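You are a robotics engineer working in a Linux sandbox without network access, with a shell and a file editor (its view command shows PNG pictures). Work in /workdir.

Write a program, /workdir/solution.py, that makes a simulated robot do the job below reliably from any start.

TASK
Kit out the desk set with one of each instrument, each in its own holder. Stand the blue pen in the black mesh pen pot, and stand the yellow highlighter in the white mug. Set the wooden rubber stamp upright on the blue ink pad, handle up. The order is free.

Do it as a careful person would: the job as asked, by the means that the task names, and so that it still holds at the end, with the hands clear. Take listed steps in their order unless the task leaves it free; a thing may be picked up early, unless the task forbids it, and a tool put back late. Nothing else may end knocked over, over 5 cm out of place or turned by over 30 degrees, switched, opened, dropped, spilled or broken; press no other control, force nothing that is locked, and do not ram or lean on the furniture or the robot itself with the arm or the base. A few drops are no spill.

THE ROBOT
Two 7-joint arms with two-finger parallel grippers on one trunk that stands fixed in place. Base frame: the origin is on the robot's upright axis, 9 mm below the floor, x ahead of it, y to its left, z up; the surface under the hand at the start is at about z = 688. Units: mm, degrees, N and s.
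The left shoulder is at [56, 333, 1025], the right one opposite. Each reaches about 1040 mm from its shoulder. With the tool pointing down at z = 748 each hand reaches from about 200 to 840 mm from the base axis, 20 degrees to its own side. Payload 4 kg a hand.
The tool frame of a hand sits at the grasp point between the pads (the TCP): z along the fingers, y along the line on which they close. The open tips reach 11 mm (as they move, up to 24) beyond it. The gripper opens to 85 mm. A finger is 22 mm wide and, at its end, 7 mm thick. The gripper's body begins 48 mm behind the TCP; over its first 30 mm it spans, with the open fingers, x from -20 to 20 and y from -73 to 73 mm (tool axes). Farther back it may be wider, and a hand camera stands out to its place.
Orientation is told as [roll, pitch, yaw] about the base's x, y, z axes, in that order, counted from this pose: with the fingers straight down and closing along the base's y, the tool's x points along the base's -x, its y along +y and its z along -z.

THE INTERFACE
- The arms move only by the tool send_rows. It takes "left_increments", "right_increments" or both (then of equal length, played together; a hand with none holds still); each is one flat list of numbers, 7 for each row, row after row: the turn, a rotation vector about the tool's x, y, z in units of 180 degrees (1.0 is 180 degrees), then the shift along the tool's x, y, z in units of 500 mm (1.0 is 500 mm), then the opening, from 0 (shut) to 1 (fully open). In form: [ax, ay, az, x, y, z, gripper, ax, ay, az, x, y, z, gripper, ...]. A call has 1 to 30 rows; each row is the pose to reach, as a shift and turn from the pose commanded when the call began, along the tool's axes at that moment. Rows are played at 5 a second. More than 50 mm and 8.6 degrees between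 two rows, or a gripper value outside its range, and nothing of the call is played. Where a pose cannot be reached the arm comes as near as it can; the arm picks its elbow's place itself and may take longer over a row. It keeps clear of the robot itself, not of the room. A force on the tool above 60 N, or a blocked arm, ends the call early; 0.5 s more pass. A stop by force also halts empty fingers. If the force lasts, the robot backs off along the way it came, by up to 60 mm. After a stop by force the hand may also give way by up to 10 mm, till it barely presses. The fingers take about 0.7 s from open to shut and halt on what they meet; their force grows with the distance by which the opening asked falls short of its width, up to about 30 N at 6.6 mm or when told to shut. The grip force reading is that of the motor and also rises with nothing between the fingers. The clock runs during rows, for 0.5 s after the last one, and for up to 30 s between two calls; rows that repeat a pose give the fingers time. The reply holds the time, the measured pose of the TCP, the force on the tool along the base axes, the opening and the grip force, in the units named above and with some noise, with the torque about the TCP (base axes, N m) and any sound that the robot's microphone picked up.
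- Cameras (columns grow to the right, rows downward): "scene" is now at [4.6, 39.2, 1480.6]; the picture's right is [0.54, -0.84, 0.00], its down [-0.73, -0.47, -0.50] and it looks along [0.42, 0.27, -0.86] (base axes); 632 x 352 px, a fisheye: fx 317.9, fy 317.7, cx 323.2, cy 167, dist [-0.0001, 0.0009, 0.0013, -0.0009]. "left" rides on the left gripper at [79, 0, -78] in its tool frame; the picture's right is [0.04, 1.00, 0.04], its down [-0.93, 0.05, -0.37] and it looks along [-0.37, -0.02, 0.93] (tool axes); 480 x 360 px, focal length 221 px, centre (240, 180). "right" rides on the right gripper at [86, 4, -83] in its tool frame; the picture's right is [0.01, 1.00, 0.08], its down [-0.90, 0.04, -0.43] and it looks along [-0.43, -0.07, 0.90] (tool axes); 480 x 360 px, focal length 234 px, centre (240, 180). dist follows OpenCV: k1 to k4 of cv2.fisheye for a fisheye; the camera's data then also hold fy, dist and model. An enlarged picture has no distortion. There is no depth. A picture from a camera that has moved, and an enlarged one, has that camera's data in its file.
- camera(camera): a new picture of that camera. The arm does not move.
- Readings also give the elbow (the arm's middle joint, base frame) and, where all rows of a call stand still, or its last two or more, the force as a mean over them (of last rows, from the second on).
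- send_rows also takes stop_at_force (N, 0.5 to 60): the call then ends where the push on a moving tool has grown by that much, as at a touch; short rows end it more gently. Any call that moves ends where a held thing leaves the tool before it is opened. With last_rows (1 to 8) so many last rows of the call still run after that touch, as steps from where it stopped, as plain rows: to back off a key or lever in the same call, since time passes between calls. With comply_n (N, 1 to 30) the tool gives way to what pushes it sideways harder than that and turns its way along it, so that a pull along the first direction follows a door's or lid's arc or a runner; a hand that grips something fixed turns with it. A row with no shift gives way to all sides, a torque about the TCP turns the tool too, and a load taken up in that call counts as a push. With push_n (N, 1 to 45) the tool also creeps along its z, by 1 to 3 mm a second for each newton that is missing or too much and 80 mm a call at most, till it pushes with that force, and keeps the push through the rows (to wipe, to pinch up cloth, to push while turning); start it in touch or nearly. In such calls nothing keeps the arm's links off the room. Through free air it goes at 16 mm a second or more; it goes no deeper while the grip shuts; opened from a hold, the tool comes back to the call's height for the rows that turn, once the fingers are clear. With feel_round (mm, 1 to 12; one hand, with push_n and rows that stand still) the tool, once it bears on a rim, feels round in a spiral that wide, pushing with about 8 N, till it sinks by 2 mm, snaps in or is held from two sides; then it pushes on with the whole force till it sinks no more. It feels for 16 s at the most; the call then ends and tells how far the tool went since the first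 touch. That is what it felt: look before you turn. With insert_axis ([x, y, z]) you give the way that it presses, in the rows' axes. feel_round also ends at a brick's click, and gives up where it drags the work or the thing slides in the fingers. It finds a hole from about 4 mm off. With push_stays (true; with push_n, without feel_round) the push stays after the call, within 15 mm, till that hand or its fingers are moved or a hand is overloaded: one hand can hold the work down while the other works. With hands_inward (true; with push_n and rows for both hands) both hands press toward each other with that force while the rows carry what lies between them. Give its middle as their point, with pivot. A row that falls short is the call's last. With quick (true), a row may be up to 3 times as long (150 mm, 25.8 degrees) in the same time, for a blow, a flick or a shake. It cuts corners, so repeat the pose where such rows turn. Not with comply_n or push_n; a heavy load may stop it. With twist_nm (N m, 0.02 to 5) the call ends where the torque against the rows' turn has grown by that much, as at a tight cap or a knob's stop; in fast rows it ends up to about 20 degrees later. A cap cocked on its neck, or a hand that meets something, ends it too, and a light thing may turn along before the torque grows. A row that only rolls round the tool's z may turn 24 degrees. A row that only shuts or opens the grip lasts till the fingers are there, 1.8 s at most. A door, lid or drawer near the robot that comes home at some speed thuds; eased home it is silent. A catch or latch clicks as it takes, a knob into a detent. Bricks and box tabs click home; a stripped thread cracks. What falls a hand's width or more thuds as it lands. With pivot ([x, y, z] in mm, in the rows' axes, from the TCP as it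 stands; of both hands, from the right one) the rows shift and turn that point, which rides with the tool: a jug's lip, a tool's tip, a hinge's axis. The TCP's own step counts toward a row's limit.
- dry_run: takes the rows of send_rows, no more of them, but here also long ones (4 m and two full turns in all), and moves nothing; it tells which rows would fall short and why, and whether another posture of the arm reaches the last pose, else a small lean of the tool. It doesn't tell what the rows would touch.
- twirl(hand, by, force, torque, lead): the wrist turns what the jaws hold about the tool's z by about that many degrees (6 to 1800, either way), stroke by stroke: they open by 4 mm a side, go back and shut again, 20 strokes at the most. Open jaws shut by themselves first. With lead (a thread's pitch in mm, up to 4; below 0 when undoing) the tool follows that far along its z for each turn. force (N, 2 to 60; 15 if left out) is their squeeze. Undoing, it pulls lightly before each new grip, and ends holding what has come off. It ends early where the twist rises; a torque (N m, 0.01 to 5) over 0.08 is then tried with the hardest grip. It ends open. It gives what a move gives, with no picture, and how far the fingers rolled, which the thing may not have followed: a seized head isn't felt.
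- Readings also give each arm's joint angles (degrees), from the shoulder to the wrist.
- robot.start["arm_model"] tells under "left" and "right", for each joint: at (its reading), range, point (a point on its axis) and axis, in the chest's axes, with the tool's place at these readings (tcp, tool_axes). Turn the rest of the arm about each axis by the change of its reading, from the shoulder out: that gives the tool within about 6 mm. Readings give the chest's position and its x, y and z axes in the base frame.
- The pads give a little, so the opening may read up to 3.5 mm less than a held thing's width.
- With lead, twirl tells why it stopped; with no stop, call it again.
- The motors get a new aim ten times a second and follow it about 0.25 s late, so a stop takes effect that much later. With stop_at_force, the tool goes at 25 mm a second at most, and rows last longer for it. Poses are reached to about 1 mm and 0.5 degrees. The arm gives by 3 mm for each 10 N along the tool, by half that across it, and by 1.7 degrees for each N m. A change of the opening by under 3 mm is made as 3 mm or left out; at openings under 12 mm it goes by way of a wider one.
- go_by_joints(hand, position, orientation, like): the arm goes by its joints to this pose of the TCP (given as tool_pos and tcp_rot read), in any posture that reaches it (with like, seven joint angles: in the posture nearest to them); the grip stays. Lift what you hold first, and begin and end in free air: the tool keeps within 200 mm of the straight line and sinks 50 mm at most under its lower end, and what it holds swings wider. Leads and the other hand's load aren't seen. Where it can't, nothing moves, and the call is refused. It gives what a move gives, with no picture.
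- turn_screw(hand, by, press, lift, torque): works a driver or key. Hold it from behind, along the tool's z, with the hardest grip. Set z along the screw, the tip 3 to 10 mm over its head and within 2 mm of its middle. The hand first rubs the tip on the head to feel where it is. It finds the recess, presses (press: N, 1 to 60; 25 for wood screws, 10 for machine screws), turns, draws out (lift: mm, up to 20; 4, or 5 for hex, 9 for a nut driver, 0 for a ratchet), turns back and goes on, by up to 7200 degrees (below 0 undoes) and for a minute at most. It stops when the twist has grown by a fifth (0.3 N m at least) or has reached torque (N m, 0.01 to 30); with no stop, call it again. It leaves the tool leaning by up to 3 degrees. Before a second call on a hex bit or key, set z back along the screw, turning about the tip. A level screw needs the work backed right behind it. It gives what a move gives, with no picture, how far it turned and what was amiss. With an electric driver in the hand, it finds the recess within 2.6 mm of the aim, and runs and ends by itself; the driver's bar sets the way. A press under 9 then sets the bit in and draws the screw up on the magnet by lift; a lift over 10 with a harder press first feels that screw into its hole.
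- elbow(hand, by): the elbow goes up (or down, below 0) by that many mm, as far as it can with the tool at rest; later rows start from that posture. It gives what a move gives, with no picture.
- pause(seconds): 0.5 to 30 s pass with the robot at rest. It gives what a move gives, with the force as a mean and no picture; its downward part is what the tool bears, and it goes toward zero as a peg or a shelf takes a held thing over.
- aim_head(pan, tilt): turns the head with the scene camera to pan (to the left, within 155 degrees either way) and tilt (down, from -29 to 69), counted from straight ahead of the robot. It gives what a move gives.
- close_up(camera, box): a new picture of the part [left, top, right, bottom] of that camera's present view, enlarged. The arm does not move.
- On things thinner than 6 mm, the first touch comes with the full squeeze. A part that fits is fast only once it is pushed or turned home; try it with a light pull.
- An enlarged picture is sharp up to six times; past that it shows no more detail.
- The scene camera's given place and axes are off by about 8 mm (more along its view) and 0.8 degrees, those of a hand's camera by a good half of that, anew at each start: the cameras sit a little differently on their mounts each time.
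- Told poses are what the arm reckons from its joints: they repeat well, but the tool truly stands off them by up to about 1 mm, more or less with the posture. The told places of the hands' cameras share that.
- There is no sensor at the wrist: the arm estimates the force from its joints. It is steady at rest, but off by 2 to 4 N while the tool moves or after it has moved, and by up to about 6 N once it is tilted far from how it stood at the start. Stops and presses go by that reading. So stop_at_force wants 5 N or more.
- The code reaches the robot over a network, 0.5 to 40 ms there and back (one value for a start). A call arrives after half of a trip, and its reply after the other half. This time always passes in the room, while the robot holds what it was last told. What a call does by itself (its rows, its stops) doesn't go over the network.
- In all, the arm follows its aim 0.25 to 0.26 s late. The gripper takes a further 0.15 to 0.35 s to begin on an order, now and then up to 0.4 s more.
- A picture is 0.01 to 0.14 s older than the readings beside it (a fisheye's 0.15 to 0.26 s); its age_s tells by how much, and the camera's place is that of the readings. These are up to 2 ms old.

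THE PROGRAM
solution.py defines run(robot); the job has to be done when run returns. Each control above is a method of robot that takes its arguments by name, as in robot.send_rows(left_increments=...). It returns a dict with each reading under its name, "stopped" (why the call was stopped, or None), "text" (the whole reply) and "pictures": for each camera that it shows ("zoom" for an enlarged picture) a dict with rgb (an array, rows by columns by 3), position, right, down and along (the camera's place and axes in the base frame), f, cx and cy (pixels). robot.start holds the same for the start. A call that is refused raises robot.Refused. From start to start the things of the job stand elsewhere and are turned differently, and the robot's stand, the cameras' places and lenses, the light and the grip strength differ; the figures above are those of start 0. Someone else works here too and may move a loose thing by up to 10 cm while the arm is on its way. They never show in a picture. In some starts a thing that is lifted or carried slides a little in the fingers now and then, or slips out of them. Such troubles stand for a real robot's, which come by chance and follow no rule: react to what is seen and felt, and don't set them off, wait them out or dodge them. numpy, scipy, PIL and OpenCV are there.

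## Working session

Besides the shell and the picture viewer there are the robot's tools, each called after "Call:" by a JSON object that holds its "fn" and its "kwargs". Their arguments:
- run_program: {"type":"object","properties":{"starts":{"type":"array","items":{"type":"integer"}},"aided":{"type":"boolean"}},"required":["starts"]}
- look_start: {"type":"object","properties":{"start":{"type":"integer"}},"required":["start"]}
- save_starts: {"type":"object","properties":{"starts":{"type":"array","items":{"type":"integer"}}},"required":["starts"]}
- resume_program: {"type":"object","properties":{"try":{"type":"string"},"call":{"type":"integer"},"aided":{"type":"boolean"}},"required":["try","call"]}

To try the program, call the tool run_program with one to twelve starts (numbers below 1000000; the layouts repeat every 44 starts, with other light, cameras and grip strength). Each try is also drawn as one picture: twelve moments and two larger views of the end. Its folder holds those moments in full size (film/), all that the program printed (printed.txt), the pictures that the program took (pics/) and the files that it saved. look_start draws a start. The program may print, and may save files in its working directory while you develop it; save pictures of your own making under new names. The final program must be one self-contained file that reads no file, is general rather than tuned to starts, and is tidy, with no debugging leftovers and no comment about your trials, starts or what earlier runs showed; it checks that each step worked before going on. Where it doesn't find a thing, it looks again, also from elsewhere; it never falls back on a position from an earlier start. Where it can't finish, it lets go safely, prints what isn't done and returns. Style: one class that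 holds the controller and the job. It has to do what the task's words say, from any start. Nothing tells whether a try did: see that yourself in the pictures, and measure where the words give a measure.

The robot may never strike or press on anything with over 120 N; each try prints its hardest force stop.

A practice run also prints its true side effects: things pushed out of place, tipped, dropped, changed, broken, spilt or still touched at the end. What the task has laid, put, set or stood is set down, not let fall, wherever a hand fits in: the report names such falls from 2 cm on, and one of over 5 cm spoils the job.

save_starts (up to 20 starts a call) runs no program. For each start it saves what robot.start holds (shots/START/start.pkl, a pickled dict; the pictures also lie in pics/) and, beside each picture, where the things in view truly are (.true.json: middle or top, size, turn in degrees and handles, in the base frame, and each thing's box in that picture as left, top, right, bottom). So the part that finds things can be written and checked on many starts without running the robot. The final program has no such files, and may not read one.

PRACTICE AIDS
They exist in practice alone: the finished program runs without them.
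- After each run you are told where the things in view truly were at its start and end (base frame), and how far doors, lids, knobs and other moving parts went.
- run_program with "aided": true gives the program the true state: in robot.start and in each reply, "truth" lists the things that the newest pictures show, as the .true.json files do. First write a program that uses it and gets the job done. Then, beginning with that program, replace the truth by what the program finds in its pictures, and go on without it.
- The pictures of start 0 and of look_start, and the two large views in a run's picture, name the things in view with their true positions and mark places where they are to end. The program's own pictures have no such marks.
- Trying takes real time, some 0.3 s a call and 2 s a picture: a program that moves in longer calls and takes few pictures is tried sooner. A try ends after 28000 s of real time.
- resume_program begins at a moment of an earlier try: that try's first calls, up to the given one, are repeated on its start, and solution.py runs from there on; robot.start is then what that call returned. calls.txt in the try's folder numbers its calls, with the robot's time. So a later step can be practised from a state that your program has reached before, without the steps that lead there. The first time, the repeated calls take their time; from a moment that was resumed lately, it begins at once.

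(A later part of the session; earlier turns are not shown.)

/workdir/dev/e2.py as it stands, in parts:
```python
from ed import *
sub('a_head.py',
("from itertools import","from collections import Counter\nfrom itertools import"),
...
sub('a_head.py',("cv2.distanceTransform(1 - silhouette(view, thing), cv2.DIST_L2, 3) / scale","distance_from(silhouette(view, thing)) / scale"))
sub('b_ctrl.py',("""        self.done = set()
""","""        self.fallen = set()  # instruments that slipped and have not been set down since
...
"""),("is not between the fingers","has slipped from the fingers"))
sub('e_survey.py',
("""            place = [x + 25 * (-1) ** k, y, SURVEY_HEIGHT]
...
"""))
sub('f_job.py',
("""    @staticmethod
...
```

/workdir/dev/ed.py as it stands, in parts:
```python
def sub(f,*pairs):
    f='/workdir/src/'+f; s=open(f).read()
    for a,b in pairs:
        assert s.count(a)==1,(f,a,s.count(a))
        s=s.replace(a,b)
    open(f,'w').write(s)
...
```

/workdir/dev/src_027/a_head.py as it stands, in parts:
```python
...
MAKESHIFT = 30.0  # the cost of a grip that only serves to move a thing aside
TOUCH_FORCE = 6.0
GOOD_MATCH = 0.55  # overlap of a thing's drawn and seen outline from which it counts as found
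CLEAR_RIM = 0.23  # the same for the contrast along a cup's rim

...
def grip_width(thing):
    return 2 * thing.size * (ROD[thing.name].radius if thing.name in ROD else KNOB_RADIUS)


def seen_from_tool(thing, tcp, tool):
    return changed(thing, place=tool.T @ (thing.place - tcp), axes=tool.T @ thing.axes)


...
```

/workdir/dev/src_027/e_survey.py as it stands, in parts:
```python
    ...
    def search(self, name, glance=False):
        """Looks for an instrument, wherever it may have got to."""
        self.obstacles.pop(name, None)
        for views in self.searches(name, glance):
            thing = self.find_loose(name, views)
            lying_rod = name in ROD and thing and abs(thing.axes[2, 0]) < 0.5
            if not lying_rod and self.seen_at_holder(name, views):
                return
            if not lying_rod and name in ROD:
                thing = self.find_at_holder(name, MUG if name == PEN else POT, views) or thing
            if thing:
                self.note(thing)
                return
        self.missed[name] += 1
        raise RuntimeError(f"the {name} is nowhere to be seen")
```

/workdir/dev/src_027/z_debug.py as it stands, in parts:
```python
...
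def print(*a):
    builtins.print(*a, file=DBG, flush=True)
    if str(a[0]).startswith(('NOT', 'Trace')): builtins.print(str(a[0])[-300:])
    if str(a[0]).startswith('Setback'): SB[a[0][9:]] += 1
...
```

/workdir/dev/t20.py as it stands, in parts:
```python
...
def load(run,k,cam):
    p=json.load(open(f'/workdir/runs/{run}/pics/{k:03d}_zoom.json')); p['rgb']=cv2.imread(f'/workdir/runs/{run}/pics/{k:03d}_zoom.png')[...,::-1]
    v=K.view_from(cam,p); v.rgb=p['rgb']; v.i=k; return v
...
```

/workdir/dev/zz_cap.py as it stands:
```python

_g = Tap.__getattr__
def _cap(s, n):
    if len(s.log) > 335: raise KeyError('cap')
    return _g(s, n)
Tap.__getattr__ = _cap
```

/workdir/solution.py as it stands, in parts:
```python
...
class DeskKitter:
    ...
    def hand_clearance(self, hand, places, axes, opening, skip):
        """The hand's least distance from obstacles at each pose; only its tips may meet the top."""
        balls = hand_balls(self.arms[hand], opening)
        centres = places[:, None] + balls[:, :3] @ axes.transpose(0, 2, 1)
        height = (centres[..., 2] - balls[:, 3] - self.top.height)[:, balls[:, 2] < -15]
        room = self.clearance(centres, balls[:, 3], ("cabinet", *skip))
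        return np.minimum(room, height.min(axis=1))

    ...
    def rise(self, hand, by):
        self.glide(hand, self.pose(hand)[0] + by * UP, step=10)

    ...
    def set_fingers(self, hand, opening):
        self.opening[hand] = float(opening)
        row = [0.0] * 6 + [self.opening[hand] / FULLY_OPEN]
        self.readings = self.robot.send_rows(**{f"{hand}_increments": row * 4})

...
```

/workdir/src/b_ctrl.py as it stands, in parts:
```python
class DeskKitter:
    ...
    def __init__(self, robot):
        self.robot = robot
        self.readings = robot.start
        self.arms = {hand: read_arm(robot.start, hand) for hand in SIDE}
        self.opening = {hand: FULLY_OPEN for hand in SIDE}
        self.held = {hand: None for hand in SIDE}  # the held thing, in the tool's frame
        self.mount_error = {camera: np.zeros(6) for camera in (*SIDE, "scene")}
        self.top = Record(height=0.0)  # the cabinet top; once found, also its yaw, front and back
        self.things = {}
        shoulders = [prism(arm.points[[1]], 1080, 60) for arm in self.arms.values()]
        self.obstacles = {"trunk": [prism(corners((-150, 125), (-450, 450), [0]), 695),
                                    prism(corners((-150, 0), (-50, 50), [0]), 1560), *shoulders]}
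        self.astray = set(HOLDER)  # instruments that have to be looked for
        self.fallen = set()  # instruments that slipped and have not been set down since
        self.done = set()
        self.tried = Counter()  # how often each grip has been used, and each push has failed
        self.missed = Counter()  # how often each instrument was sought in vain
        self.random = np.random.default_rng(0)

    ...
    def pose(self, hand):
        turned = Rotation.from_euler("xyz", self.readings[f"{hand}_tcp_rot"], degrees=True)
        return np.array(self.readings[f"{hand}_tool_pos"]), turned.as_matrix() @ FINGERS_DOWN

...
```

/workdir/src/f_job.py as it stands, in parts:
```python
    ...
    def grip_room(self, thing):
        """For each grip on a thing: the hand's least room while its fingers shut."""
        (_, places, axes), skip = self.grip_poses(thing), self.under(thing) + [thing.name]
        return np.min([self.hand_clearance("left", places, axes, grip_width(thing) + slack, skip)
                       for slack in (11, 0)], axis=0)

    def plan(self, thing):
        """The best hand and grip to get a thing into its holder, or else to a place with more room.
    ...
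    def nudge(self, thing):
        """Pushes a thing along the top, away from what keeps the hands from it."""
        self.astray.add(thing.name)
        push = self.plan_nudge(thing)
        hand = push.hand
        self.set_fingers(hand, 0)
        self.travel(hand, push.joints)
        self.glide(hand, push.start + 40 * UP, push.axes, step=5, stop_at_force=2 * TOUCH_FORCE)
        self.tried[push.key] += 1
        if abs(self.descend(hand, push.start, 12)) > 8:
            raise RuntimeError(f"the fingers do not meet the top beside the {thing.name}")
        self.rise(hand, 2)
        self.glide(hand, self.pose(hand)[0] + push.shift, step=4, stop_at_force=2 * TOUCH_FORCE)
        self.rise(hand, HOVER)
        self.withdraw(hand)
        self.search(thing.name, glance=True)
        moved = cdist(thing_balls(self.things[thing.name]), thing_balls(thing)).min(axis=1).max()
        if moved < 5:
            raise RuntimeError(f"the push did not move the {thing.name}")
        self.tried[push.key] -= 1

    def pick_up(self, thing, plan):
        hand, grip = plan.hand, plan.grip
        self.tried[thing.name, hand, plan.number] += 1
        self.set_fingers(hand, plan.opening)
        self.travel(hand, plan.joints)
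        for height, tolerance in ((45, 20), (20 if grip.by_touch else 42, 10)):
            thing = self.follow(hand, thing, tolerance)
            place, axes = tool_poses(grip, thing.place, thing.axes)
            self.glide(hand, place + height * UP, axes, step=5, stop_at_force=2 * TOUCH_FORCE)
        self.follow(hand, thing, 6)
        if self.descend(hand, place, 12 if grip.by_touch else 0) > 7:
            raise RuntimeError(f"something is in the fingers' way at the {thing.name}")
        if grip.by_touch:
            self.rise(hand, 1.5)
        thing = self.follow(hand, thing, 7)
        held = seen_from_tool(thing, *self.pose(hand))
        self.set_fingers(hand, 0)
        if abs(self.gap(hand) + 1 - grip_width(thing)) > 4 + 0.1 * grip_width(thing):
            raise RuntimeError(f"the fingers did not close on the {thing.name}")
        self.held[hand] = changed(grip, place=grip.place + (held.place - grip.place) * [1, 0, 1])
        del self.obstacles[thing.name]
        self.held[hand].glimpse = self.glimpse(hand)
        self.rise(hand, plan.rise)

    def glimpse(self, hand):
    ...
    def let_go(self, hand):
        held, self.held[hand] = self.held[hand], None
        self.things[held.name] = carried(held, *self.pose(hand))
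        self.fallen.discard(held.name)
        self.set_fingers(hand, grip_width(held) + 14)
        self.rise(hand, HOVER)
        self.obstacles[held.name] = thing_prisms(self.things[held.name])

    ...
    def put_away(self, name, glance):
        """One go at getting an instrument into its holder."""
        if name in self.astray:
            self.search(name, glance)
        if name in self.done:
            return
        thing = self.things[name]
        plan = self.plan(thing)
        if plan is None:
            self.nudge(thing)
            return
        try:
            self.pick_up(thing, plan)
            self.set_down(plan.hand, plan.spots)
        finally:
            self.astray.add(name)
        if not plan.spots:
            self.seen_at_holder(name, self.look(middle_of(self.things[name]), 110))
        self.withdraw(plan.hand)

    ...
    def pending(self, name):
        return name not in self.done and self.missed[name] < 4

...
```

```bash
cd /workdir && cp dev/final_028.py solution.py; for s in 120 126 129 138 122 136; do echo "== $s"; grep -v -E "follow\(|find_cup|inspect|follow_holder|posture off|find_on_pad" runs/031_start$s/dbg.txt | grep -B4 -A19 "NOTE" | cut -c1-170; done
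```

```text
== 120
   !!! moved mug [ 0. -4.  0.] 0
   !!! moved out tray [ 0. -3.  0.] 0
   !!! moved ink pad [ 0. -3.  0.] 0
#201 t234 find_loose(0.1s) highlighter [539.4 -55.  791.5] yaw -172 zz 1.00 sz 121 m 0.91 ERR [-0.6 -0.  -0.5] dyaw 1 tilt 18
NOTE sabotaged highlighter out [-0.1  1.   0. ] gap -6 skew 0 call 201
#201 t234 plan(1.2s) stamp right cost 15.6 gripcost 1.5 pitch -18 open 54 aside False q [ 31.  52.   0.  49. -10.  63.  32.]
#213 t252 descend(0.0s) -0.5 F [0.6, 2.1, 0.4] False
#217 t257 pick_up(0.3s) gap 33.3 of 31.9 held [-20.1   0.   64.7]
#253 t279 descend(0.0s) 1.7 F [1.1, 1.5, 1.3] True
#255 t283 let_go(0.0s) 
#263 t291 plan(0.5s) highlighter right cost 80.7 gripcost 30.0 pitch 65 open 38 aside True q [ 25.  63.   0.  35.  -8. 105. 162.]
#273 t307 descend(0.0s) 1.9 F [2.2, 1.6, 1.0] True
   !!! moved pen pot [0. 3. 0.] 0
   !!! moved mug [0. 3. 0.] 1
   !!! moved out tray [0. 2. 0.] 0
   !!! moved ink pad [0. 3. 0.] 0
   !!! moved pen pot [ 2. -4. 62.] 1
   !!! moved mug [ 1. -3. 65.] 0
   !!! moved out tray [ 2.  0. 54.] 0
   !!! moved ink pad [ 3.  2. 47.] 1
#278 t317 pick_up(0.2s) gap 18.9 of 16.2 held [ 2.  0. 26.]
   !!! moved pen pot [-75. 230.   0.] -38
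   !!! moved mug [-79. 163.   1.] -38
   !!! moved out tray [-134.  205.    2.] 322
== 126
   !!! moved ink pad [1. 3. 0.] 0
   !!! moved out tray [0. 2. 0.] 0
#252 t321 find_loose(0.0s) highlighter NONE
#272 t358 find_loose(0.1s) highlighter [ 515.4 -169.6  754.9] yaw -2 zz 1.00 sz 132 m 0.68 ERR [ 1.4  0.4 -2.1] dyaw 0 tilt 54
NOTE sabotaged highlighter out [-0. -1.  0.] gap -6 skew 1 call 272
#272 t358 plan(0.9s) stamp left cost 13.1 gripcost 0.0 pitch -0 open 54 aside False q [ 6. 48.  0. 63. -0. 70. 70.]
#283 t375 descend(0.0s) -0.4 F [0.3, -0.3, 1.1] False
#287 t379 pick_up(0.2s) gap 32.3 of 31.9 held [ 2.1  0.  68. ]
#323 t404 descend(0.0s) 0.5 F [1.2, -0.8, 2.5] True
#325 t408 let_go(0.0s) 
#335 t420 plan(2.8s) highlighter left cost 58.7 gripcost 2.6 pitch 70 open 40 aside False q [ 59.  48.   0.  74.  22.  49. -70.]
#346 t445 descend(0.0s) 2.6 F [0.6, -1.5, 4.5] True
   !!! moved pen pot [ 0. -2.  0.] 0
   !!! moved out tray [ 0. -2.  0.] 0
   !!! moved pen pot [-12.  -1.  20.] 3
   !!! moved mug [-12.   4.  15.] 3
   !!! moved ink pad [-5. -4. 52.] 3
   !!! moved out tray [-8. -1. 37.] -357
#351 t454 pick_up(0.2s) gap 27.4 of 17.7 held [37.9  0.  37.2]
   !!! moved pen pot [ 2. 87. -3.] 5
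   !!! moved mug [  7. 105.  -8.] 18
   !!! moved out tray [ 4. 54. 11.] 4
   !!! moved ink pad [ 28. 157. -12.] 5
   !!! moved pen pot [-45.  27.  47.] 55
== 129
   !!! moved mug [1. 5. 0.] -1
   !!! moved ink pad [0. 5. 0.] -1
   !!! moved out tray [0. 4. 0.] -1
#229 t278 find_loose(0.1s) highlighter [ 421.9 -157.6  688. ] yaw 178 zz 1.00 sz 116 m 0.63 ERR [ 0.9  1.4 -2. ] dyaw 0 tilt 0
NOTE sabotaged highlighter out [-0. -1.  0.] gap -8 skew 0 call 229
#229 t278 plan(0.7s) stamp left cost 12.8 gripcost 0.0 pitch -0 open 51 aside False q [  9.  37.   0. 102.  -0.  42. -24.]
#240 t298 descend(0.0s) -0.6 F [1.8, 0.7, -0.1] False
#244 t302 pick_up(0.3s) gap 28.8 of 29.4 held [ 2.3  0.  62.7]
#280 t326 descend(0.0s) -1.7 F [0.9, 0.3, -0.5] True
#282 t330 let_go(0.0s) 
#292 t344 plan(2.7s) highlighter left cost 50.4 gripcost 30.0 pitch 90 open 38 aside True q [ 56.  53.   0.  74.   0.  53. -54.]
#303 t368 descend(0.0s) 3.0 F [-0.5, -0.6, -1.3] True
   !!! moved pen pot [ 0.  2. 50.] 0
   !!! moved mug [ 0.  2. 48.] 0
   !!! moved ink pad [ 2.  9. 62.] 0
   !!! moved out tray [ 0.  1. 57.] -1
#308 t378 pick_up(0.2s) gap 18.7 of 15.5 held [34.8  0.  21. ]
   !!! moved pen pot [  78. -158.   -1.] -28
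   !!! moved mug [  80. -186.   -3.] -27
   !!! moved ink pad [  11. -164.   -1.] -27
   !!! moved out tray [  35. -171.    0.] -27
   !!! moved pen pot [-3.  2. -9.] 1
   !!! moved mug [-2.  2. -6.] 0
   !!! moved ink pad [ -1.   1. -12.] 0
== 138
   !!! moved out tray [-1.  3.  0.] 0
#202 t253 find_loose(0.0s) highlighter NONE
#202 t253 find_at_cup(0.3s) NONE['left', 'right']
#223 t290 find_loose(0.1s) highlighter [ 607.7 -268.   699.1] yaw 1 zz 0.99 sz 110 m 0.84 ERR [ 1.7 -1.   2.1] dyaw 1 tilt 90
NOTE sabotaged highlighter out [-0. -1.  0.] gap -5 skew -1 call 223
#223 t290 plan(1.3s) stamp left cost 14.9 gripcost 1.5 pitch -18 open 52 aside False q [  5.  47.   0.  81. -23.  53.  99.]
#234 t307 descend(0.0s) 0.3 F [-0.5, -0.2, 0.6] False
#238 t312 pick_up(0.3s) gap 29.2 of 30.0 held [-19.   -0.   61.8]
#274 t336 descend(0.0s) -2.1 F [-1.5, -0.5, 1.5] True
#276 t341 let_go(0.0s) 
#286 t352 plan(1.0s) highlighter right cost 49.7 gripcost 1.8 pitch 63 open 37 aside False q [ -7.  39. -22. 113.  59.  19. -62.]
#297 t375 descend(0.0s) -6.5 F [2.6, -0.5, 0.6] True
   !!! moved pen pot [ 0. -2.  0.] 0
   !!! moved mug [ 0. -2.  0.] 0
   !!! moved ink pad [ 0. -2.  0.] 0
   !!! moved out tray [ 0. -2.  0.] 0
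   !!! moved pen pot [ 5.  3. 51.] -1
   !!! moved mug [ 5.  1. 51.] -1
   !!! moved ink pad [ 2. -1. 65.] -1
   !!! moved out tray [ 4.  1. 59.] 360
#302 t384 pick_up(0.2s) gap 17.2 of 14.7 held [31.6 -0.  32.5]
Setback: there is no way to set the highlighter down as it is held
   !!! moved pen pot [143. -58. -42.] -29
   !!! moved mug [126. -95. -41.] -20
== 122
   !!! moved ink pad [1. 4. 0.] 0
   !!! moved out tray [0. 4. 0.] 0
#227 t265 find_loose(0.0s) highlighter NONE
#245 t296 find_loose(0.1s) highlighter [ 535.4 -352.2  787.4] yaw 172 zz 1.00 sz 135 m 0.76 ERR [-1.6 -0.2  0.4] dyaw 0 tilt 2
NOTE sabotaged highlighter out [-0.1 -1.   0. ] gap -6 skew 0 call 245
#245 t296 plan(1.0s) stamp right cost 14.3 gripcost 1.5 pitch -18 open 55 aside False q [58. 49.  0. 56. -1. 57.  3.]
#258 t317 descend(0.0s) 0.7 F [-1.1, 1.8, 0.9] False
#262 t322 pick_up(0.3s) gap 33.1 of 33.4 held [-20.6  -0.   69.1]
#299 t348 descend(0.0s) 0.8 F [-0.9, 2.4, 2.2] True
#301 t352 let_go(0.0s) 
#312 t368 plan(0.3s) highlighter NONE
#312 t368 plan_nudge(8.5s) right 80 start [ 626.  -381.   803.8] shift [-83.2  11.3   0. ] z [ 0.   0.2 -1. ] x [-0.1 -1.  -0.2]
#321 t399 descend(0.0s) -0.7 F [-1.9, 1.8, 2.0] True
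#334 t423 find_loose(0.0s) highlighter NONE
#334 t423 find_at_cup(0.3s) NONE['left', 'right']
#354 t459 find_loose(0.1s) highlighter [ 466.8 -343.8  787.4] yaw 172 zz 1.00 sz 135 m 0.75 ERR [-0.2 -1.8  0.4] dyaw -1 tilt 0
#354 t459 plan(0.3s) highlighter NONE
#354 t459 plan_nudge(7.1s) right 65 start [ 557.5 -372.3  803.8] shift [-83.3  11.1   0. ] z [ 0.   0.2 -1. ] x [-0.1 -1.  -0.2]
#362 t488 descend(0.0s) -0.7 F [-2.7, 1.5, 1.8] True
#375 t511 find_loose(0.0s) highlighter NONE
#394 t545 find_loose(0.1s) highlighter [ 402.6 -332.   787.4] yaw 170 zz 1.00 sz 135 m 0.85 ERR [-0.4 -1.   0.4] dyaw -1 tilt 0
#394 t545 plan(1.0s) highlighter left cost 35.5 gripcost 3.2 pitch 63 open 40 aside False q [ 76.  56.   0.  52.  28.  63. -78.]
#406 t569 descend(0.0s) -3.5 F [-2.2, 1.0, 1.6] True
   !!! moved pen pot [1. 2. 0.] -1
== 136
#196 t206 let_go(0.0s) 
#206 t216 find_loose(0.2s) pen [465.8  23.1 766.6] yaw -96 zz 1.00 sz 150 m 0.78 ERR [0.8 0.1 1.6] dyaw -0 tilt 36
#215 t244 descend(0.0s) -0.4 F [0.6, -0.2, -0.4] True
#228 t268 find_loose(0.2s) pen [524.4  15.2 766.6] yaw -97 zz 1.00 sz 150 m 0.74 ERR [0.4 0.2 0.6] dyaw -1 tilt 0
NOTE sabotaged pen out [-1.   0.1  0. ] gap -1 skew -0 call 228
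#228 t268 plan(0.4s) stamp left cost 22.8 gripcost 4.2 pitch -50 open 53 aside False q [  3.  49.  22.  84.  81. -20. -86.]
#240 t292 descend(0.0s) -0.4 F [1.8, -2.0, -0.7] False
#244 t296 pick_up(0.3s) gap 32.3 of 31.4 held [-49.1   0.   43.9]
#281 t321 descend(0.0s) 1.8 F [-0.1, -2.1, 1.6] True
#283 t325 let_go(0.0s) 
#299 t342 find_loose(0.5s) stamp [ 683.6 -172.1  822.1] yaw 82 zz 1.00 sz 78 m 0.83 ERR [0.6 0.9 1.1] dyaw -0 tilt 0
#299 t342 plan(1.3s) highlighter left cost 31.2 gripcost 1.5 pitch 49 open 38 aside False q [ 73.  62.   0.  51.  29.  32. -43.]
#312 t368 descend(0.0s) -3.4 F [-1.9, -1.1, 0.5] True
#317 t374 pick_up(0.2s) gap 16.3 of 15.6 held [27.8  0.  45.8]
   #325 go_by_joints STOP stopped (left hand): the held thing left the tool; the commanded pose is now the measured one
Setback: the highlighter has slipped from the fingers
#339 t400 find_loose(0.1s) highlighter [ 547.5 -372.3  769.2] yaw 162 zz 1.00 sz 116 m 0.86 ERR [-1.5  2.7  0.2] dyaw -0 tilt 18
#339 t400 plan(1.9s) highlighter left cost 30.2 gripcost 2.4 pitch 42 open 38 aside False q [ 70.  63.   0.  56.  57.  44. -89.]
#352 t427 descend(0.0s) -3.0 F [1.8, -0.7, 0.9] True
   #357 send_rows STOP stopped in row 9 (left hand): the held thing left the tool; the commanded pose is now the measured one
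Setback: the highlighter has slipped from the fingers
#384 t484 find_loose(0.1s) highlighter [ 547.6 -374.9  769.2] yaw 161 zz 1.00 sz 116 m 0.95 ERR [-1.4  0.1  0.2] dyaw -0 tilt 18
#384 t484 plan(2.0s) highlighter left cost 33.2 gripcost 2.4 pitch 42 open 38 aside False q [ 70.  63.   0.  56.  58.  43. -89.]
#397 t512 descend(0.0s) -3.2 F [-1.1, -0.5, 1.5] True
```

View /workdir/runs/031_start138/film.png

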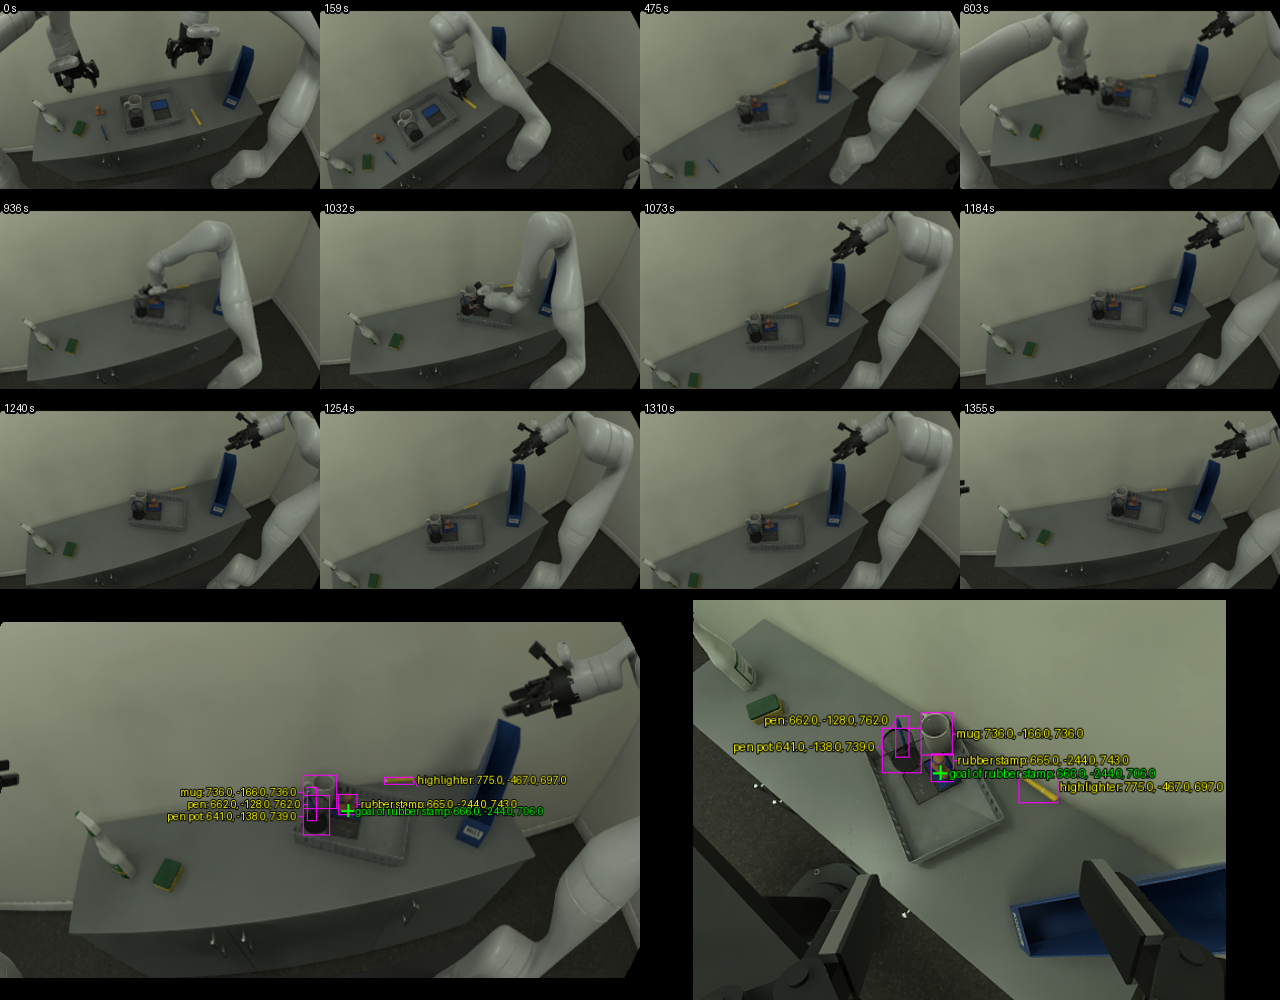

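```bash
cd /workdir/dev && cat > t35.py <<'E'
import pickle,sys,glob,numpy as np
np.set_printoptions(precision=2,suppress=True,linewidth=200)
rows=[]
for d in sorted(sum([glob.glob(f'/workdir/runs/{a}*') for a in sys.argv[1:]],[])):
    try: st,L=pickle.load(open(d+'/log.pkl','rb'))
    except Exception: continue
    prev=st; shut=None; n=0
    for i,(nm,kw,r) in enumerate(L[:460]):
        if isinstance(r,str) or nm!='send_rows': continue
        h='left' if 'left_increments' in kw else 'right'; row=kw[h+'_increments']
        if shut is not None:
            if r[h+'_finger_gap']>4: rows.append((d.split('/')[-1],i,shut[h+'_finger_gap'],r[h+'_finger_gap'],np.array(shut[h+'_contact_force']),np.array(r[h+'_contact_force']),np.array(shut[h+'_moment']),np.array(r[h+'_moment']),np.array(prev2[h+'_contact_force']),np.array(prev2[h+'_moment'])))
            shut=None
        elif not any(row) and r[h+'_finger_gap']>4: shut=r; prev2=prev
        prev=r
pickle.dump(rows,open('/tmp/lift.pkl','wb'))
print(len(rows))
rows.sort(key=lambda r:-np.linalg.norm(r[7]-r[9]))
for r in rows[:14]: print(*r[:4],'F open',r[8],'lifted',r[5],'M open',r[9],'lifted',r[7])
print(np.sort([r[5][2]-r[8][2] for r in rows])[:16]); print(np.sort([r[5][2] for r in rows])[:16]); print(np.sort([np.linalg.norm(r[7]-r[9]) for r in rows])[::-1][:16])
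E
python3 t35.py 025 026 027 030 031; df -h /workdir | tail -1
```

```text
161
031_start140 302 17.6 17.6 F open [-0.9 -0.2  0.2] lifted [ -1.3   0.5 -11.1] M open [-0.05 -0.07 -0.09] lifted [-2.29 -0.24 -0.24]
031_start130 342 18.4 25.9 F open [-1.7 -0.5 -1.6] lifted [ 0.2  1.6 -9.3] M open [ 0.06 -0.4  -0.31] lifted [-1.89 -0.44 -0.35]
031_start126 350 20.9 27.4 F open [ 0.3 -1.4  3.5] lifted [ 0.7 -1.9 -6.8] M open [0.17 0.14 0.3 ] lifted [-1.46  0.56  0.08]
031_start120 277 18.9 18.9 F open [1.7 1.9 0.1] lifted [  1.2   3.3 -10.4] M open [-0.4   0.16  0.1 ] lifted [ 1.01 -0.26  0.2 ]
031_start129 307 18.7 18.7 F open [-0.6  0.5 -2. ] lifted [ 1.4 -0.1 -8.5] M open [-0.14 -0.08 -0.13] lifted [-1.27  0.6  -0.11]
031_start138 301 17.2 17.2 F open [ 2.5 -1.5 -0.8] lifted [ 2.7 -1.9 -9.7] M open [0.27 0.33 0.04] lifted [-0.98  0.16 -0.08]
026_start103 209 18.0 18.0 F open [ 3.2 -0.6  2.6] lifted [ 2.1  0.  -3.6] M open [ 0.45  0.32 -0.36] lifted [-0.17  0.11 -0.33]
025_start99 163 32.8 32.8 F open [-1.6 -0.7  0.2] lifted [-1.7  0.1 -0.7] M open [ 0.09 -0.39  0.05] lifted [-0.04 -0.22 -0.54]
030_start127 163 28.3 28.3 F open [ 0.4 -1.5  1.3] lifted [-1.1  0.1 -2.5] M open [0.13 0.21 0.21] lifted [ 0.02 -0.21 -0.24]
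027_start113 138 28.7 28.4 F open [-2.1 -0.1  0.8] lifted [ 0.2  1.3 -0.4] M open [-0.18 -0.32 -0.04] lifted [-0.41  0.22 -0.11]
025_start92 141 32.5 32.5 F open [-0.2 -3.8  0.3] lifted [ 1.2 -1.2  0.7] M open [0.25 0.19 0.71] lifted [-0.03  0.41  0.24]
025_start93 138 29.6 29.6 F open [ 0.5 -2.6 -0.7] lifted [ 0.1  0.9 -1.6] M open [0.22 0.38 0.24] lifted [ 0.04 -0.05 -0.11]
026_start111 139 32.8 32.8 F open [-0.4 -2.3  2.9] lifted [-0.5  0.1 -0.8] M open [0.02 0.44 0.1 ] lifted [-0.24  0.18 -0.34]
026_start106 355 10.8 10.8 F open [-0.7  0.5 -1.4] lifted [ 0.1  3.3 -0.3] M open [ 0.05  0.   -0.04] lifted [-0.46 -0.11  0.11]
[-11.3 -10.5 -10.3  -8.9  -7.7  -6.5  -6.2  -4.6  -4.5  -4.3  -4.2  -3.8  -3.8  -3.7  -3.7  -3.6]
[-11.1 -10.4  -9.7  -9.3  -8.5  -6.8  -5.   -4.   -3.7  -3.6  -3.5  -3.2  -3.2  -3.2  -3.1  -3. ]
[2.25 1.95 1.7  1.47 1.32 1.27 0.66 0.63 0.63 0.59 0.59 0.58 0.57 0.54 0.53 0.53]
/dev/vda        252G   22G   60G  27% /
```

```bash
cd /workdir/dev && python3 - <<'E'
from ed import *
sub('a_head.py',("TOUCH_FORCE = 6.0\n","TOUCH_FORCE = 6.0\nOVERLOAD = 0.95  # N m at the wrist: more than any instrument's weight can cause\n"))
sub('b_ctrl.py',("self.missed = Counter()  # how often each instrument was sought in vain","self.stalled = Counter()  # the goes at each instrument since it was last lifted or pushed"))
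sub('e_survey.py',("        self.missed[name] += 1\n",""))
sub('f_job.py',
('''        """For each grip on a thing: the hand's least room while its fingers shut."""
''','''        """For each grip on a thing: the least room round the hand and between its fingers."""
'''),
('''        return np.min([self.hand_clearance("left", places, axes, grip_width(thing) + slack, skip)
                       for slack in (11, 0)], axis=0)
''','''        return np.min([self.hand_clearance("left", places, axes, opening, skip)
                       for opening in np.linspace(0, grip_width(thing) + 11, 4)], axis=0)
'''),
('''        held = seen_from_tool(thing, *self.pose(hand))
        self.set_fingers(hand, 0)
''','''        held = seen_from_tool(thing, *self.pose(hand))
        unloaded = np.array(self.readings[f"{hand}_moment"])
        self.set_fingers(hand, 0)
'''),
('''        self.rise(hand, plan.rise)
''','''        self.rise(hand, 30)
        if np.linalg.norm(self.readings[f"{hand}_moment"] - unloaded) > OVERLOAD:
            self.rise(hand, -30)
            self.let_go(hand)
            raise RuntimeError(f"something heavy came up with the {thing.name}")
        self.stalled[thing.name] = 0
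        self.rise(hand, plan.rise - 30)
'''),
('''        self.tried[push.key] -= 1
''','''        self.tried[push.key] -= 1
        self.stalled[thing.name] = 0
'''),
('''        """One go at getting an instrument into its holder."""
''','''        """One go at getting an instrument into its holder."""
        self.stalled[name] += 1
'''),
("self.missed[name] < 4","self.stalled[name] < 6"))
E
export OMP_NUM_THREADS=1 OPENBLAS_NUM_THREADS=1; python3 t7.py 39 0 3 12; grep -n "missed" ../src/*.py; cat zz_reseat.py
cd /workdir; cat src/[a-z]_*.py dev/zz_flush.py > solution.py; sed 's/335/1400/' dev/zz_cap.py >> solution.py; python3 -c "import solution"; rm -rf __pycache__; awk 'length>100' src/[a-y]_*.py; rm -rf runs/031_start1[234]0/pics runs/031_start12[69]/pics
```

```text
39 sta r 20  0.7s 2.0s 677,95,136 679,82,126 622,-50,203 608,-175,210 591,-263,158 586,-252,154
39 hig l 72 ASIDE 1.0s 1.3s 395,-313,102 407,-275,120 473,-197,174 504,-41,166 524,97,118 584,101,102
39 pen r 23  1.8s 1.5s 363,165,101 454,-15,220 484,-91,275 490,-128,262
0 sta l 13  0.9s 0.9s 483,345,138 469,294,180 476,129,215 481,31,191 474,-4,155
0 hig l 34  2.1s 2.6s 312,-175,101 336,-167,119 361,-133,148 392,-37,166 444,46,245 489,142,248 491,142,241
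0 pen l 31  0.6s 1.6s 417,312,102 415,296,105 426,257,123 423,277,146 399,183,253 380,133,239
3 sta r 16  1.0s 1.8s 656,-78,145 645,-93,138 572,-178,203 514,-323,225 474,-431,198 469,-457,162
3 hig r 43  0.7s 0.9s 522,-659,103 516,-642,123 564,-511,247 542,-314,263 542,-314,246
3 pen l 26  2.7s 3.8s 527,133,103 487,32,76 454,-21,107 417,-49,156 405,-145,285 432,-277,278
12 sta l 14  1.0s 0.8s 744,303,136 745,298,127 779,147,190 751,16,191 755,-43,154
12 hig l 32  2.5s 1.4s 601,-280,100 610,-283,108 697,-77,177 735,32,244 761,75,235 752,77,227
12 pen r 27  4.0s 1.0s 546,248,99 571,240,108 650,187,251 677,107,259 657,91,241

_run = DeskKitter.run
def run2(K):
    _run(K)
    K.survey = lambda: None
    for _ in range(2):
        print('==== RESEAT')
        K.done -= set(ROD); K.fallen = set(ROD); K.astray = set(ROD)
        _run(K)
DeskKitter.run = run2
```

Call:
{"fn": "run_program", "kwargs": {"starts": [120,122,126,129,130,136,138,140], "aided": true}}

```text
start 120: the program ran to its end; ended at 553 s after 424 calls; force stops 0; side effects: none; picture: runs/032_start120/film.png
truly, at the start (base frame, mm): pen middle [308.0, 176.0, 789.0], turned 130.0 degrees; pen pot middle [430.0, -155.0, 836.0], turned 98.0 degrees; highlighter middle [415.0, -703.0, 792.0], turned 55.0 degrees; mug middle [536.0, -131.0, 835.0], turned 98.0 degrees; rubber stamp middle [652.0, 86.0, 825.0], turned -72.0 degrees; ink pad top [548.0, -297.0, 802.0], turned 98.0 degrees; ink pad middle [511.0, -302.0, 796.0], turned 98.0 degrees; out tray middle [501.0, -234.0, 816.0], turned -172.0 degrees; magazine file middle [616.0, -702.0, 940.0], turned -47.0 degrees
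truly, at the end (base frame, mm): pen middle [445.0, -176.0, 859.0], turned 122.0 degrees; pen pot middle [430.0, -159.0, 836.0], turned 98.0 degrees; highlighter middle [539.0, -56.0, 792.0], turned -173.0 degrees; mug middle [536.0, -136.0, 835.0], turned 98.0 degrees; rubber stamp middle [547.0, -298.0, 843.0], turned -81.0 degrees; ink pad top [548.0, -301.0, 802.0], turned 98.0 degrees; surface cleaner trigger middle [434.0, 683.0, 1023.0], turned to -0.0 degrees (shut 0.0, open 20.0); surface cleaner middle [451.0, 648.0, 927.0], turned -64.0 degrees; sponge middle [341.0, 493.0, 801.0]
truly, parts that move: surface cleaner trigger turns from 0 (shut) to 20 (open) degrees: -0 at the start, -0 to -0 on the way, -0 at the end; right stationery cupboard door turns from 0 (shut) to 108 (open) degrees: 0 at the start, 0 to 0 on the way, 0 at the end; middle stationery cupboard door turns from 0 (shut) to 108 (open) degrees: 0 at the start, 0 to 0 on the way, 0 at the end
NOTE sabotaged highlighter out [-0.1  1.   0. ] gap -7 skew 0 call 202
NOT DONE: highlighter to the mug
{'no hand can get at the highlighter': 6}

start 122: the program ran to its end; ended at 989 s after 741 calls; force stops 0; side effects: none; picture: runs/032_start122/film.png
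truly, at the start (base frame, mm): pen middle [635.0, 185.0, 782.0], turned -94.0 degrees; pen pot middle [512.0, -51.0, 834.0], turned 82.0 degrees; highlighter middle [306.0, -543.0, 787.0], turned -89.0 degrees; mug middle [635.0, -59.0, 835.0], turned 82.0 degrees; rubber stamp middle [437.0, 280.0, 819.0], turned -166.0 degrees; ink pad top [591.0, -242.0, 798.0], turned 82.0 degrees; out tray middle [565.0, -160.0, 813.0], turned 172.0 degrees; ink pad middle [554.0, -237.0, 791.0], turned 82.0 degrees
truly, at the end (base frame, mm): pen middle [537.0, -28.0, 860.0], turned -149.0 degrees; pen pot middle [514.0, -43.0, 834.0], turned 82.0 degrees; highlighter middle [630.0, -93.0, 857.0], turned -96.0 degrees; mug middle [636.0, -53.0, 835.0], turned 82.0 degrees; rubber stamp middle [589.0, -234.0, 839.0], turned 81.0 degrees; ink pad top [591.0, -235.0, 798.0], turned 82.0 degrees; surface cleaner trigger middle [450.0, 591.0, 1019.0], turned to -0.0 degrees (shut 0.0, open 20.0); surface cleaner middle [475.0, 561.0, 922.0], turned -50.0 degrees; sponge middle [395.0, 420.0, 795.0]
truly, parts that move: surface cleaner trigger turns from 0 (shut) to 20 (open) degrees: -0 at the start, -0 to -0 on the way, -0 at the end; right stationery cupboard door turns from 0 (shut) to 108 (open) degrees: 0 at the start, 0 to 0 on the way, 0 at the end; middle stationery cupboard door turns from 0 (shut) to 108 (open) degrees: 0 at the start, 0 to 0 on the way, 0 at the end
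NOTE sabotaged highlighter out [-0.1 -1.   0. ] gap -6 skew 0 call 261
{'stopped (right hand): the held thing left the tool; the commanded pose is now the measured one': 1}

start 126: the program ran to its end; ended at 899 s after 634 calls; force stops 0; side effects: none; picture: runs/032_start126/film.png
truly, at the start (base frame, mm): pen middle [547.0, 343.0, 726.0], turned 121.0 degrees; pen pot middle [555.0, 104.0, 776.0], turned 89.0 degrees; highlighter middle [686.0, -366.0, 730.0], turned 47.0 degrees; mug middle [667.0, 112.0, 777.0], turned 89.0 degrees; rubber stamp middle [758.0, 259.0, 760.0], turned 38.0 degrees; ink pad top [651.0, -60.0, 739.0], turned 89.0 degrees
truly, at the end (base frame, mm): pen middle [582.0, 95.0, 802.0], turned -14.0 degrees; pen pot middle [555.0, 103.0, 776.0], turned 89.0 degrees; highlighter middle [676.0, 110.0, 798.0], turned -113.0 degrees; mug middle [667.0, 111.0, 777.0], turned 89.0 degrees; rubber stamp middle [651.0, -61.0, 778.0], turned 90.0 degrees; ink pad top [652.0, -61.0, 739.0], turned 89.0 degrees
truly, parts that move: surface cleaner trigger turns from 0 (shut) to 20 (open) degrees: -0 at the start, -0 to -0 on the way, -0 at the end; left stationery cupboard door turns from 0 (shut) to 108 (open) degrees: 0 at the start, 0 to 0 on the way, 0 at the end; middle stationery cupboard door turns from 0 (shut) to 108 (open) degrees: 0 at the start, 0 to 0 on the way, 0 at the end; right stationery cupboard door turns from 0 (shut) to 108 (open) degrees: 0 at the start, 0 to 0 on the way, 0 at the end
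NOTE sabotaged pen out [0. 1. 0.] gap -2 skew 1 call 269
{'the highlighter has slipped from the fingers': 1, 'no hand can get at the pen': 2}

start 129: the program ran to its end; ended at 990 s after 607 calls; force stops 0; side effects: none; picture: runs/032_start129/film.png
truly, at the start (base frame, mm): pen middle [390.0, 231.0, 687.0], turned -174.0 degrees; pen pot middle [411.0, 66.0, 729.0], turned 88.0 degrees; highlighter middle [348.0, -273.0, 690.0], turned 166.0 degrees; mug middle [505.0, 71.0, 731.0], turned 88.0 degrees; rubber stamp middle [512.0, 254.0, 718.0], turned 83.0 degrees; ink pad top [488.0, -73.0, 698.0], turned 88.0 degrees; ink pad middle [457.0, -72.0, 693.0], turned 88.0 degrees; out tray middle [459.0, -12.0, 710.0], turned 178.0 degrees
truly, at the end (base frame, mm): pen middle [423.0, 91.0, 750.0], turned -122.0 degrees; pen pot middle [412.0, 71.0, 729.0], turned 87.0 degrees; highlighter middle [485.0, -162.0, 690.0], turned 178.0 degrees; mug middle [506.0, 75.0, 731.0], turned 87.0 degrees; rubber stamp middle [485.0, -70.0, 734.0], turned 87.0 degrees; ink pad top [488.0, -69.0, 698.0], turned 87.0 degrees; surface cleaner trigger middle [534.0, 631.0, 890.0], turned to -0.0 degrees (shut 0.0, open 20.0)
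truly, parts that move: surface cleaner trigger turns from 0 (shut) to 20 (open) degrees: -0 at the start, -0 to -0 on the way, -0 at the end; right stationery cupboard door turns from 0 (shut) to 108 (open) degrees: 0 at the start, 0 to 0 on the way, 0 at the end; middle stationery cupboard door turns from 0 (shut) to 108 (open) degrees: 0 at the start, 0 to 0 on the way, 0 at the end; left stationery cupboard door turns from 0 (shut) to 108 (open) degrees: 0 at the start, 0 to 0 on the way, 0 at the end
NOTE sabotaged highlighter out [-0. -1.  0.] gap -8 skew 0 call 198
NOT DONE: highlighter to the mug
{'no hand can get at the highlighter': 11}

start 130: the program ran to its end; ended at 889 s after 575 calls; force stops 0; side effects: none; picture: runs/032_start130/film.png
truly, at the start (base frame, mm): pen middle [456.0, 281.0, 760.0], turned -175.0 degrees; pen pot middle [490.0, 83.0, 806.0], turned 93.0 degrees; highlighter middle [454.0, -314.0, 763.0], turned -161.0 degrees; mug middle [602.0, 90.0, 805.0], turned 93.0 degrees; rubber stamp middle [579.0, 292.0, 795.0], turned 78.0 degrees; ink pad top [594.0, -81.0, 773.0], turned 92.0 degrees
truly, at the end (base frame, mm): pen middle [483.0, 112.0, 830.0], turned 104.0 degrees; pen pot middle [489.0, 88.0, 806.0], turned 93.0 degrees; highlighter middle [588.0, -188.0, 763.0], turned -177.0 degrees; mug middle [602.0, 96.0, 805.0], turned 93.0 degrees; rubber stamp middle [589.0, -77.0, 813.0], turned 93.0 degrees; ink pad top [595.0, -76.0, 773.0], turned 93.0 degrees; surface cleaner trigger middle [459.0, 721.0, 987.0], turned to -0.0 degrees (shut 0.0, open 20.0); surface cleaner middle [496.0, 713.0, 894.0], turned -13.0 degrees
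truly, parts that move: surface cleaner trigger turns from 0 (shut) to 20 (open) degrees: -0 at the start, -0 to -0 on the way, -0 at the end; right stationery cupboard door turns from 0 (shut) to 108 (open) degrees: 0 at the start, 0 to 0 on the way, 0 at the end
NOTE sabotaged highlighter out [ 0. -1.  0.] gap -6 skew 1 call 296
NOT DONE: highlighter to the mug
{'no hand can get at the highlighter': 6}

start 136: the program ran to its end; ended at 566 s after 466 calls; force stops 0; side effects: none; picture: runs/032_start136/film.png
truly, at the start (base frame, mm): pen middle [655.0, 304.0, 766.0], turned -28.0 degrees; pen pot middle [604.0, 19.0, 817.0], turned 83.0 degrees; highlighter middle [410.0, -505.0, 769.0], turned 130.0 degrees; mug middle [727.0, 10.0, 811.0], turned 83.0 degrees; rubber stamp middle [840.0, 422.0, 801.0], turned 84.0 degrees; ink pad top [684.0, -171.0, 780.0], turned 83.0 degrees
truly, at the end (base frame, mm): pen middle [611.0, -7.0, 843.0], turned 106.0 degrees; pen pot middle [605.0, 19.0, 817.0], turned 83.0 degrees; highlighter middle [732.0, -26.0, 831.0], turned -67.0 degrees; mug middle [728.0, 10.0, 811.0], turned 83.0 degrees; rubber stamp middle [683.0, -174.0, 821.0], turned 82.0 degrees; ink pad top [685.0, -171.0, 780.0], turned 83.0 degrees; surface cleaner trigger middle [650.0, 670.0, 997.0], turned to -0.0 degrees (shut 0.0, open 20.0); surface cleaner middle [643.0, 632.0, 902.0], turned -101.0 degrees; magazine file middle [595.0, -695.0, 915.0], turned -108.0 degrees
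truly, parts that move: surface cleaner trigger turns from 0 (shut) to 20 (open) degrees: -0 at the start, -0 to -0 on the way, -0 at the end; middle stationery cupboard door turns from 0 (shut) to 108 (open) degrees: 0 at the start, 0 to 0 on the way, 0 at the end; right stationery cupboard door turns from 0 (shut) to 108 (open) degrees: 0 at the start, 0 to 0 on the way, 0 at the end
NOTE sabotaged pen out [-1.   0.1  0. ] gap 4 skew 1 call 203

start 138: the program ran to its end; ended at 748 s after 568 calls; force stops 0; side effects: none; picture: runs/032_start138/film.png
truly, at the start (base frame, mm): pen middle [468.0, 173.0, 694.0], turned -166.0 degrees; pen pot middle [497.0, -21.0, 739.0], turned 91.0 degrees; highlighter middle [453.0, -355.0, 697.0], turned -173.0 degrees; mug middle [597.0, -16.0, 736.0], turned 93.0 degrees; rubber stamp middle [613.0, 190.0, 726.0], turned 86.0 degrees; ink pad top [585.0, -171.0, 706.0], turned 90.0 degrees; sponge middle [521.0, 319.0, 705.0]
truly, at the end (base frame, mm): pen middle [511.0, 0.0, 762.0], turned -134.0 degrees; pen pot middle [496.0, -17.0, 739.0], turned 91.0 degrees; highlighter middle [592.0, -45.0, 755.0], turned -106.0 degrees; mug middle [596.0, -11.0, 736.0], turned 94.0 degrees; rubber stamp middle [585.0, -166.0, 743.0], turned 90.0 degrees; ink pad top [586.0, -166.0, 706.0], turned 90.0 degrees; surface cleaner trigger middle [587.0, 512.0, 904.0], turned to -0.0 degrees (shut 0.0, open 20.0)
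truly, parts that move: surface cleaner trigger turns from 0 (shut) to 20 (open) degrees: -0 at the start, -0 to -0 on the way, -0 at the end; right stationery cupboard door turns from 0 (shut) to 108 (open) degrees: 0 at the start, 0 to 0 on the way, 0 at the end; middle stationery cupboard door turns from 0 (shut) to 108 (open) degrees: 0 at the start, 0 to 0 on the way, 0 at the end; left stationery cupboard door turns from 0 (shut) to 108 (open) degrees: 0 at the start, 0 to 0 on the way, 0 at the end
NOTE sabotaged highlighter out [-0. -1.  0.] gap -5 skew 1 call 246

start 140: the program ran to its end; ended at 786 s after 518 calls; force stops 0; side effects: none; picture: runs/032_start140/film.png
truly, at the start (base frame, mm): pen middle [422.0, 311.0, 682.0], turned 171.0 degrees; pen pot middle [453.0, 147.0, 727.0], turned 93.0 degrees; highlighter middle [431.0, -192.0, 686.0], turned 172.0 degrees; mug middle [557.0, 155.0, 725.0], turned 95.0 degrees; rubber stamp middle [576.0, 338.0, 714.0], turned 87.0 degrees; ink pad top [550.0, -5.0, 695.0], turned 92.0 degrees
truly, at the end (base frame, mm): pen middle [458.0, 179.0, 751.0], turned -111.0 degrees; pen pot middle [455.0, 154.0, 727.0], turned 93.0 degrees; highlighter middle [494.0, -105.0, 685.0], turned -178.0 degrees; mug middle [557.0, 159.0, 725.0], turned 94.0 degrees; rubber stamp middle [545.0, -4.0, 731.0], turned 93.0 degrees; ink pad top [550.0, -1.0, 695.0], turned 92.0 degrees; surface cleaner trigger middle [494.0, 676.0, 889.0], turned to -0.0 degrees (shut 0.0, open 20.0)
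truly, parts that move: surface cleaner trigger turns from 0 (shut) to 20 (open) degrees: -0 at the start, -0 to -0 on the way, -0 at the end; right stationery cupboard door turns from 0 (shut) to 108 (open) degrees: 0 at the start, 0 to 0 on the way, 0 at the end; middle stationery cupboard door turns from 0 (shut) to 108 (open) degrees: 0 at the start, 0 to 0 on the way, 0 at the end
NOTE sabotaged highlighter out [ 0. -1.  0.] gap -6 skew 0 call 247
NOT DONE: highlighter to the mug
{'no hand can get at the highlighter': 6}
```

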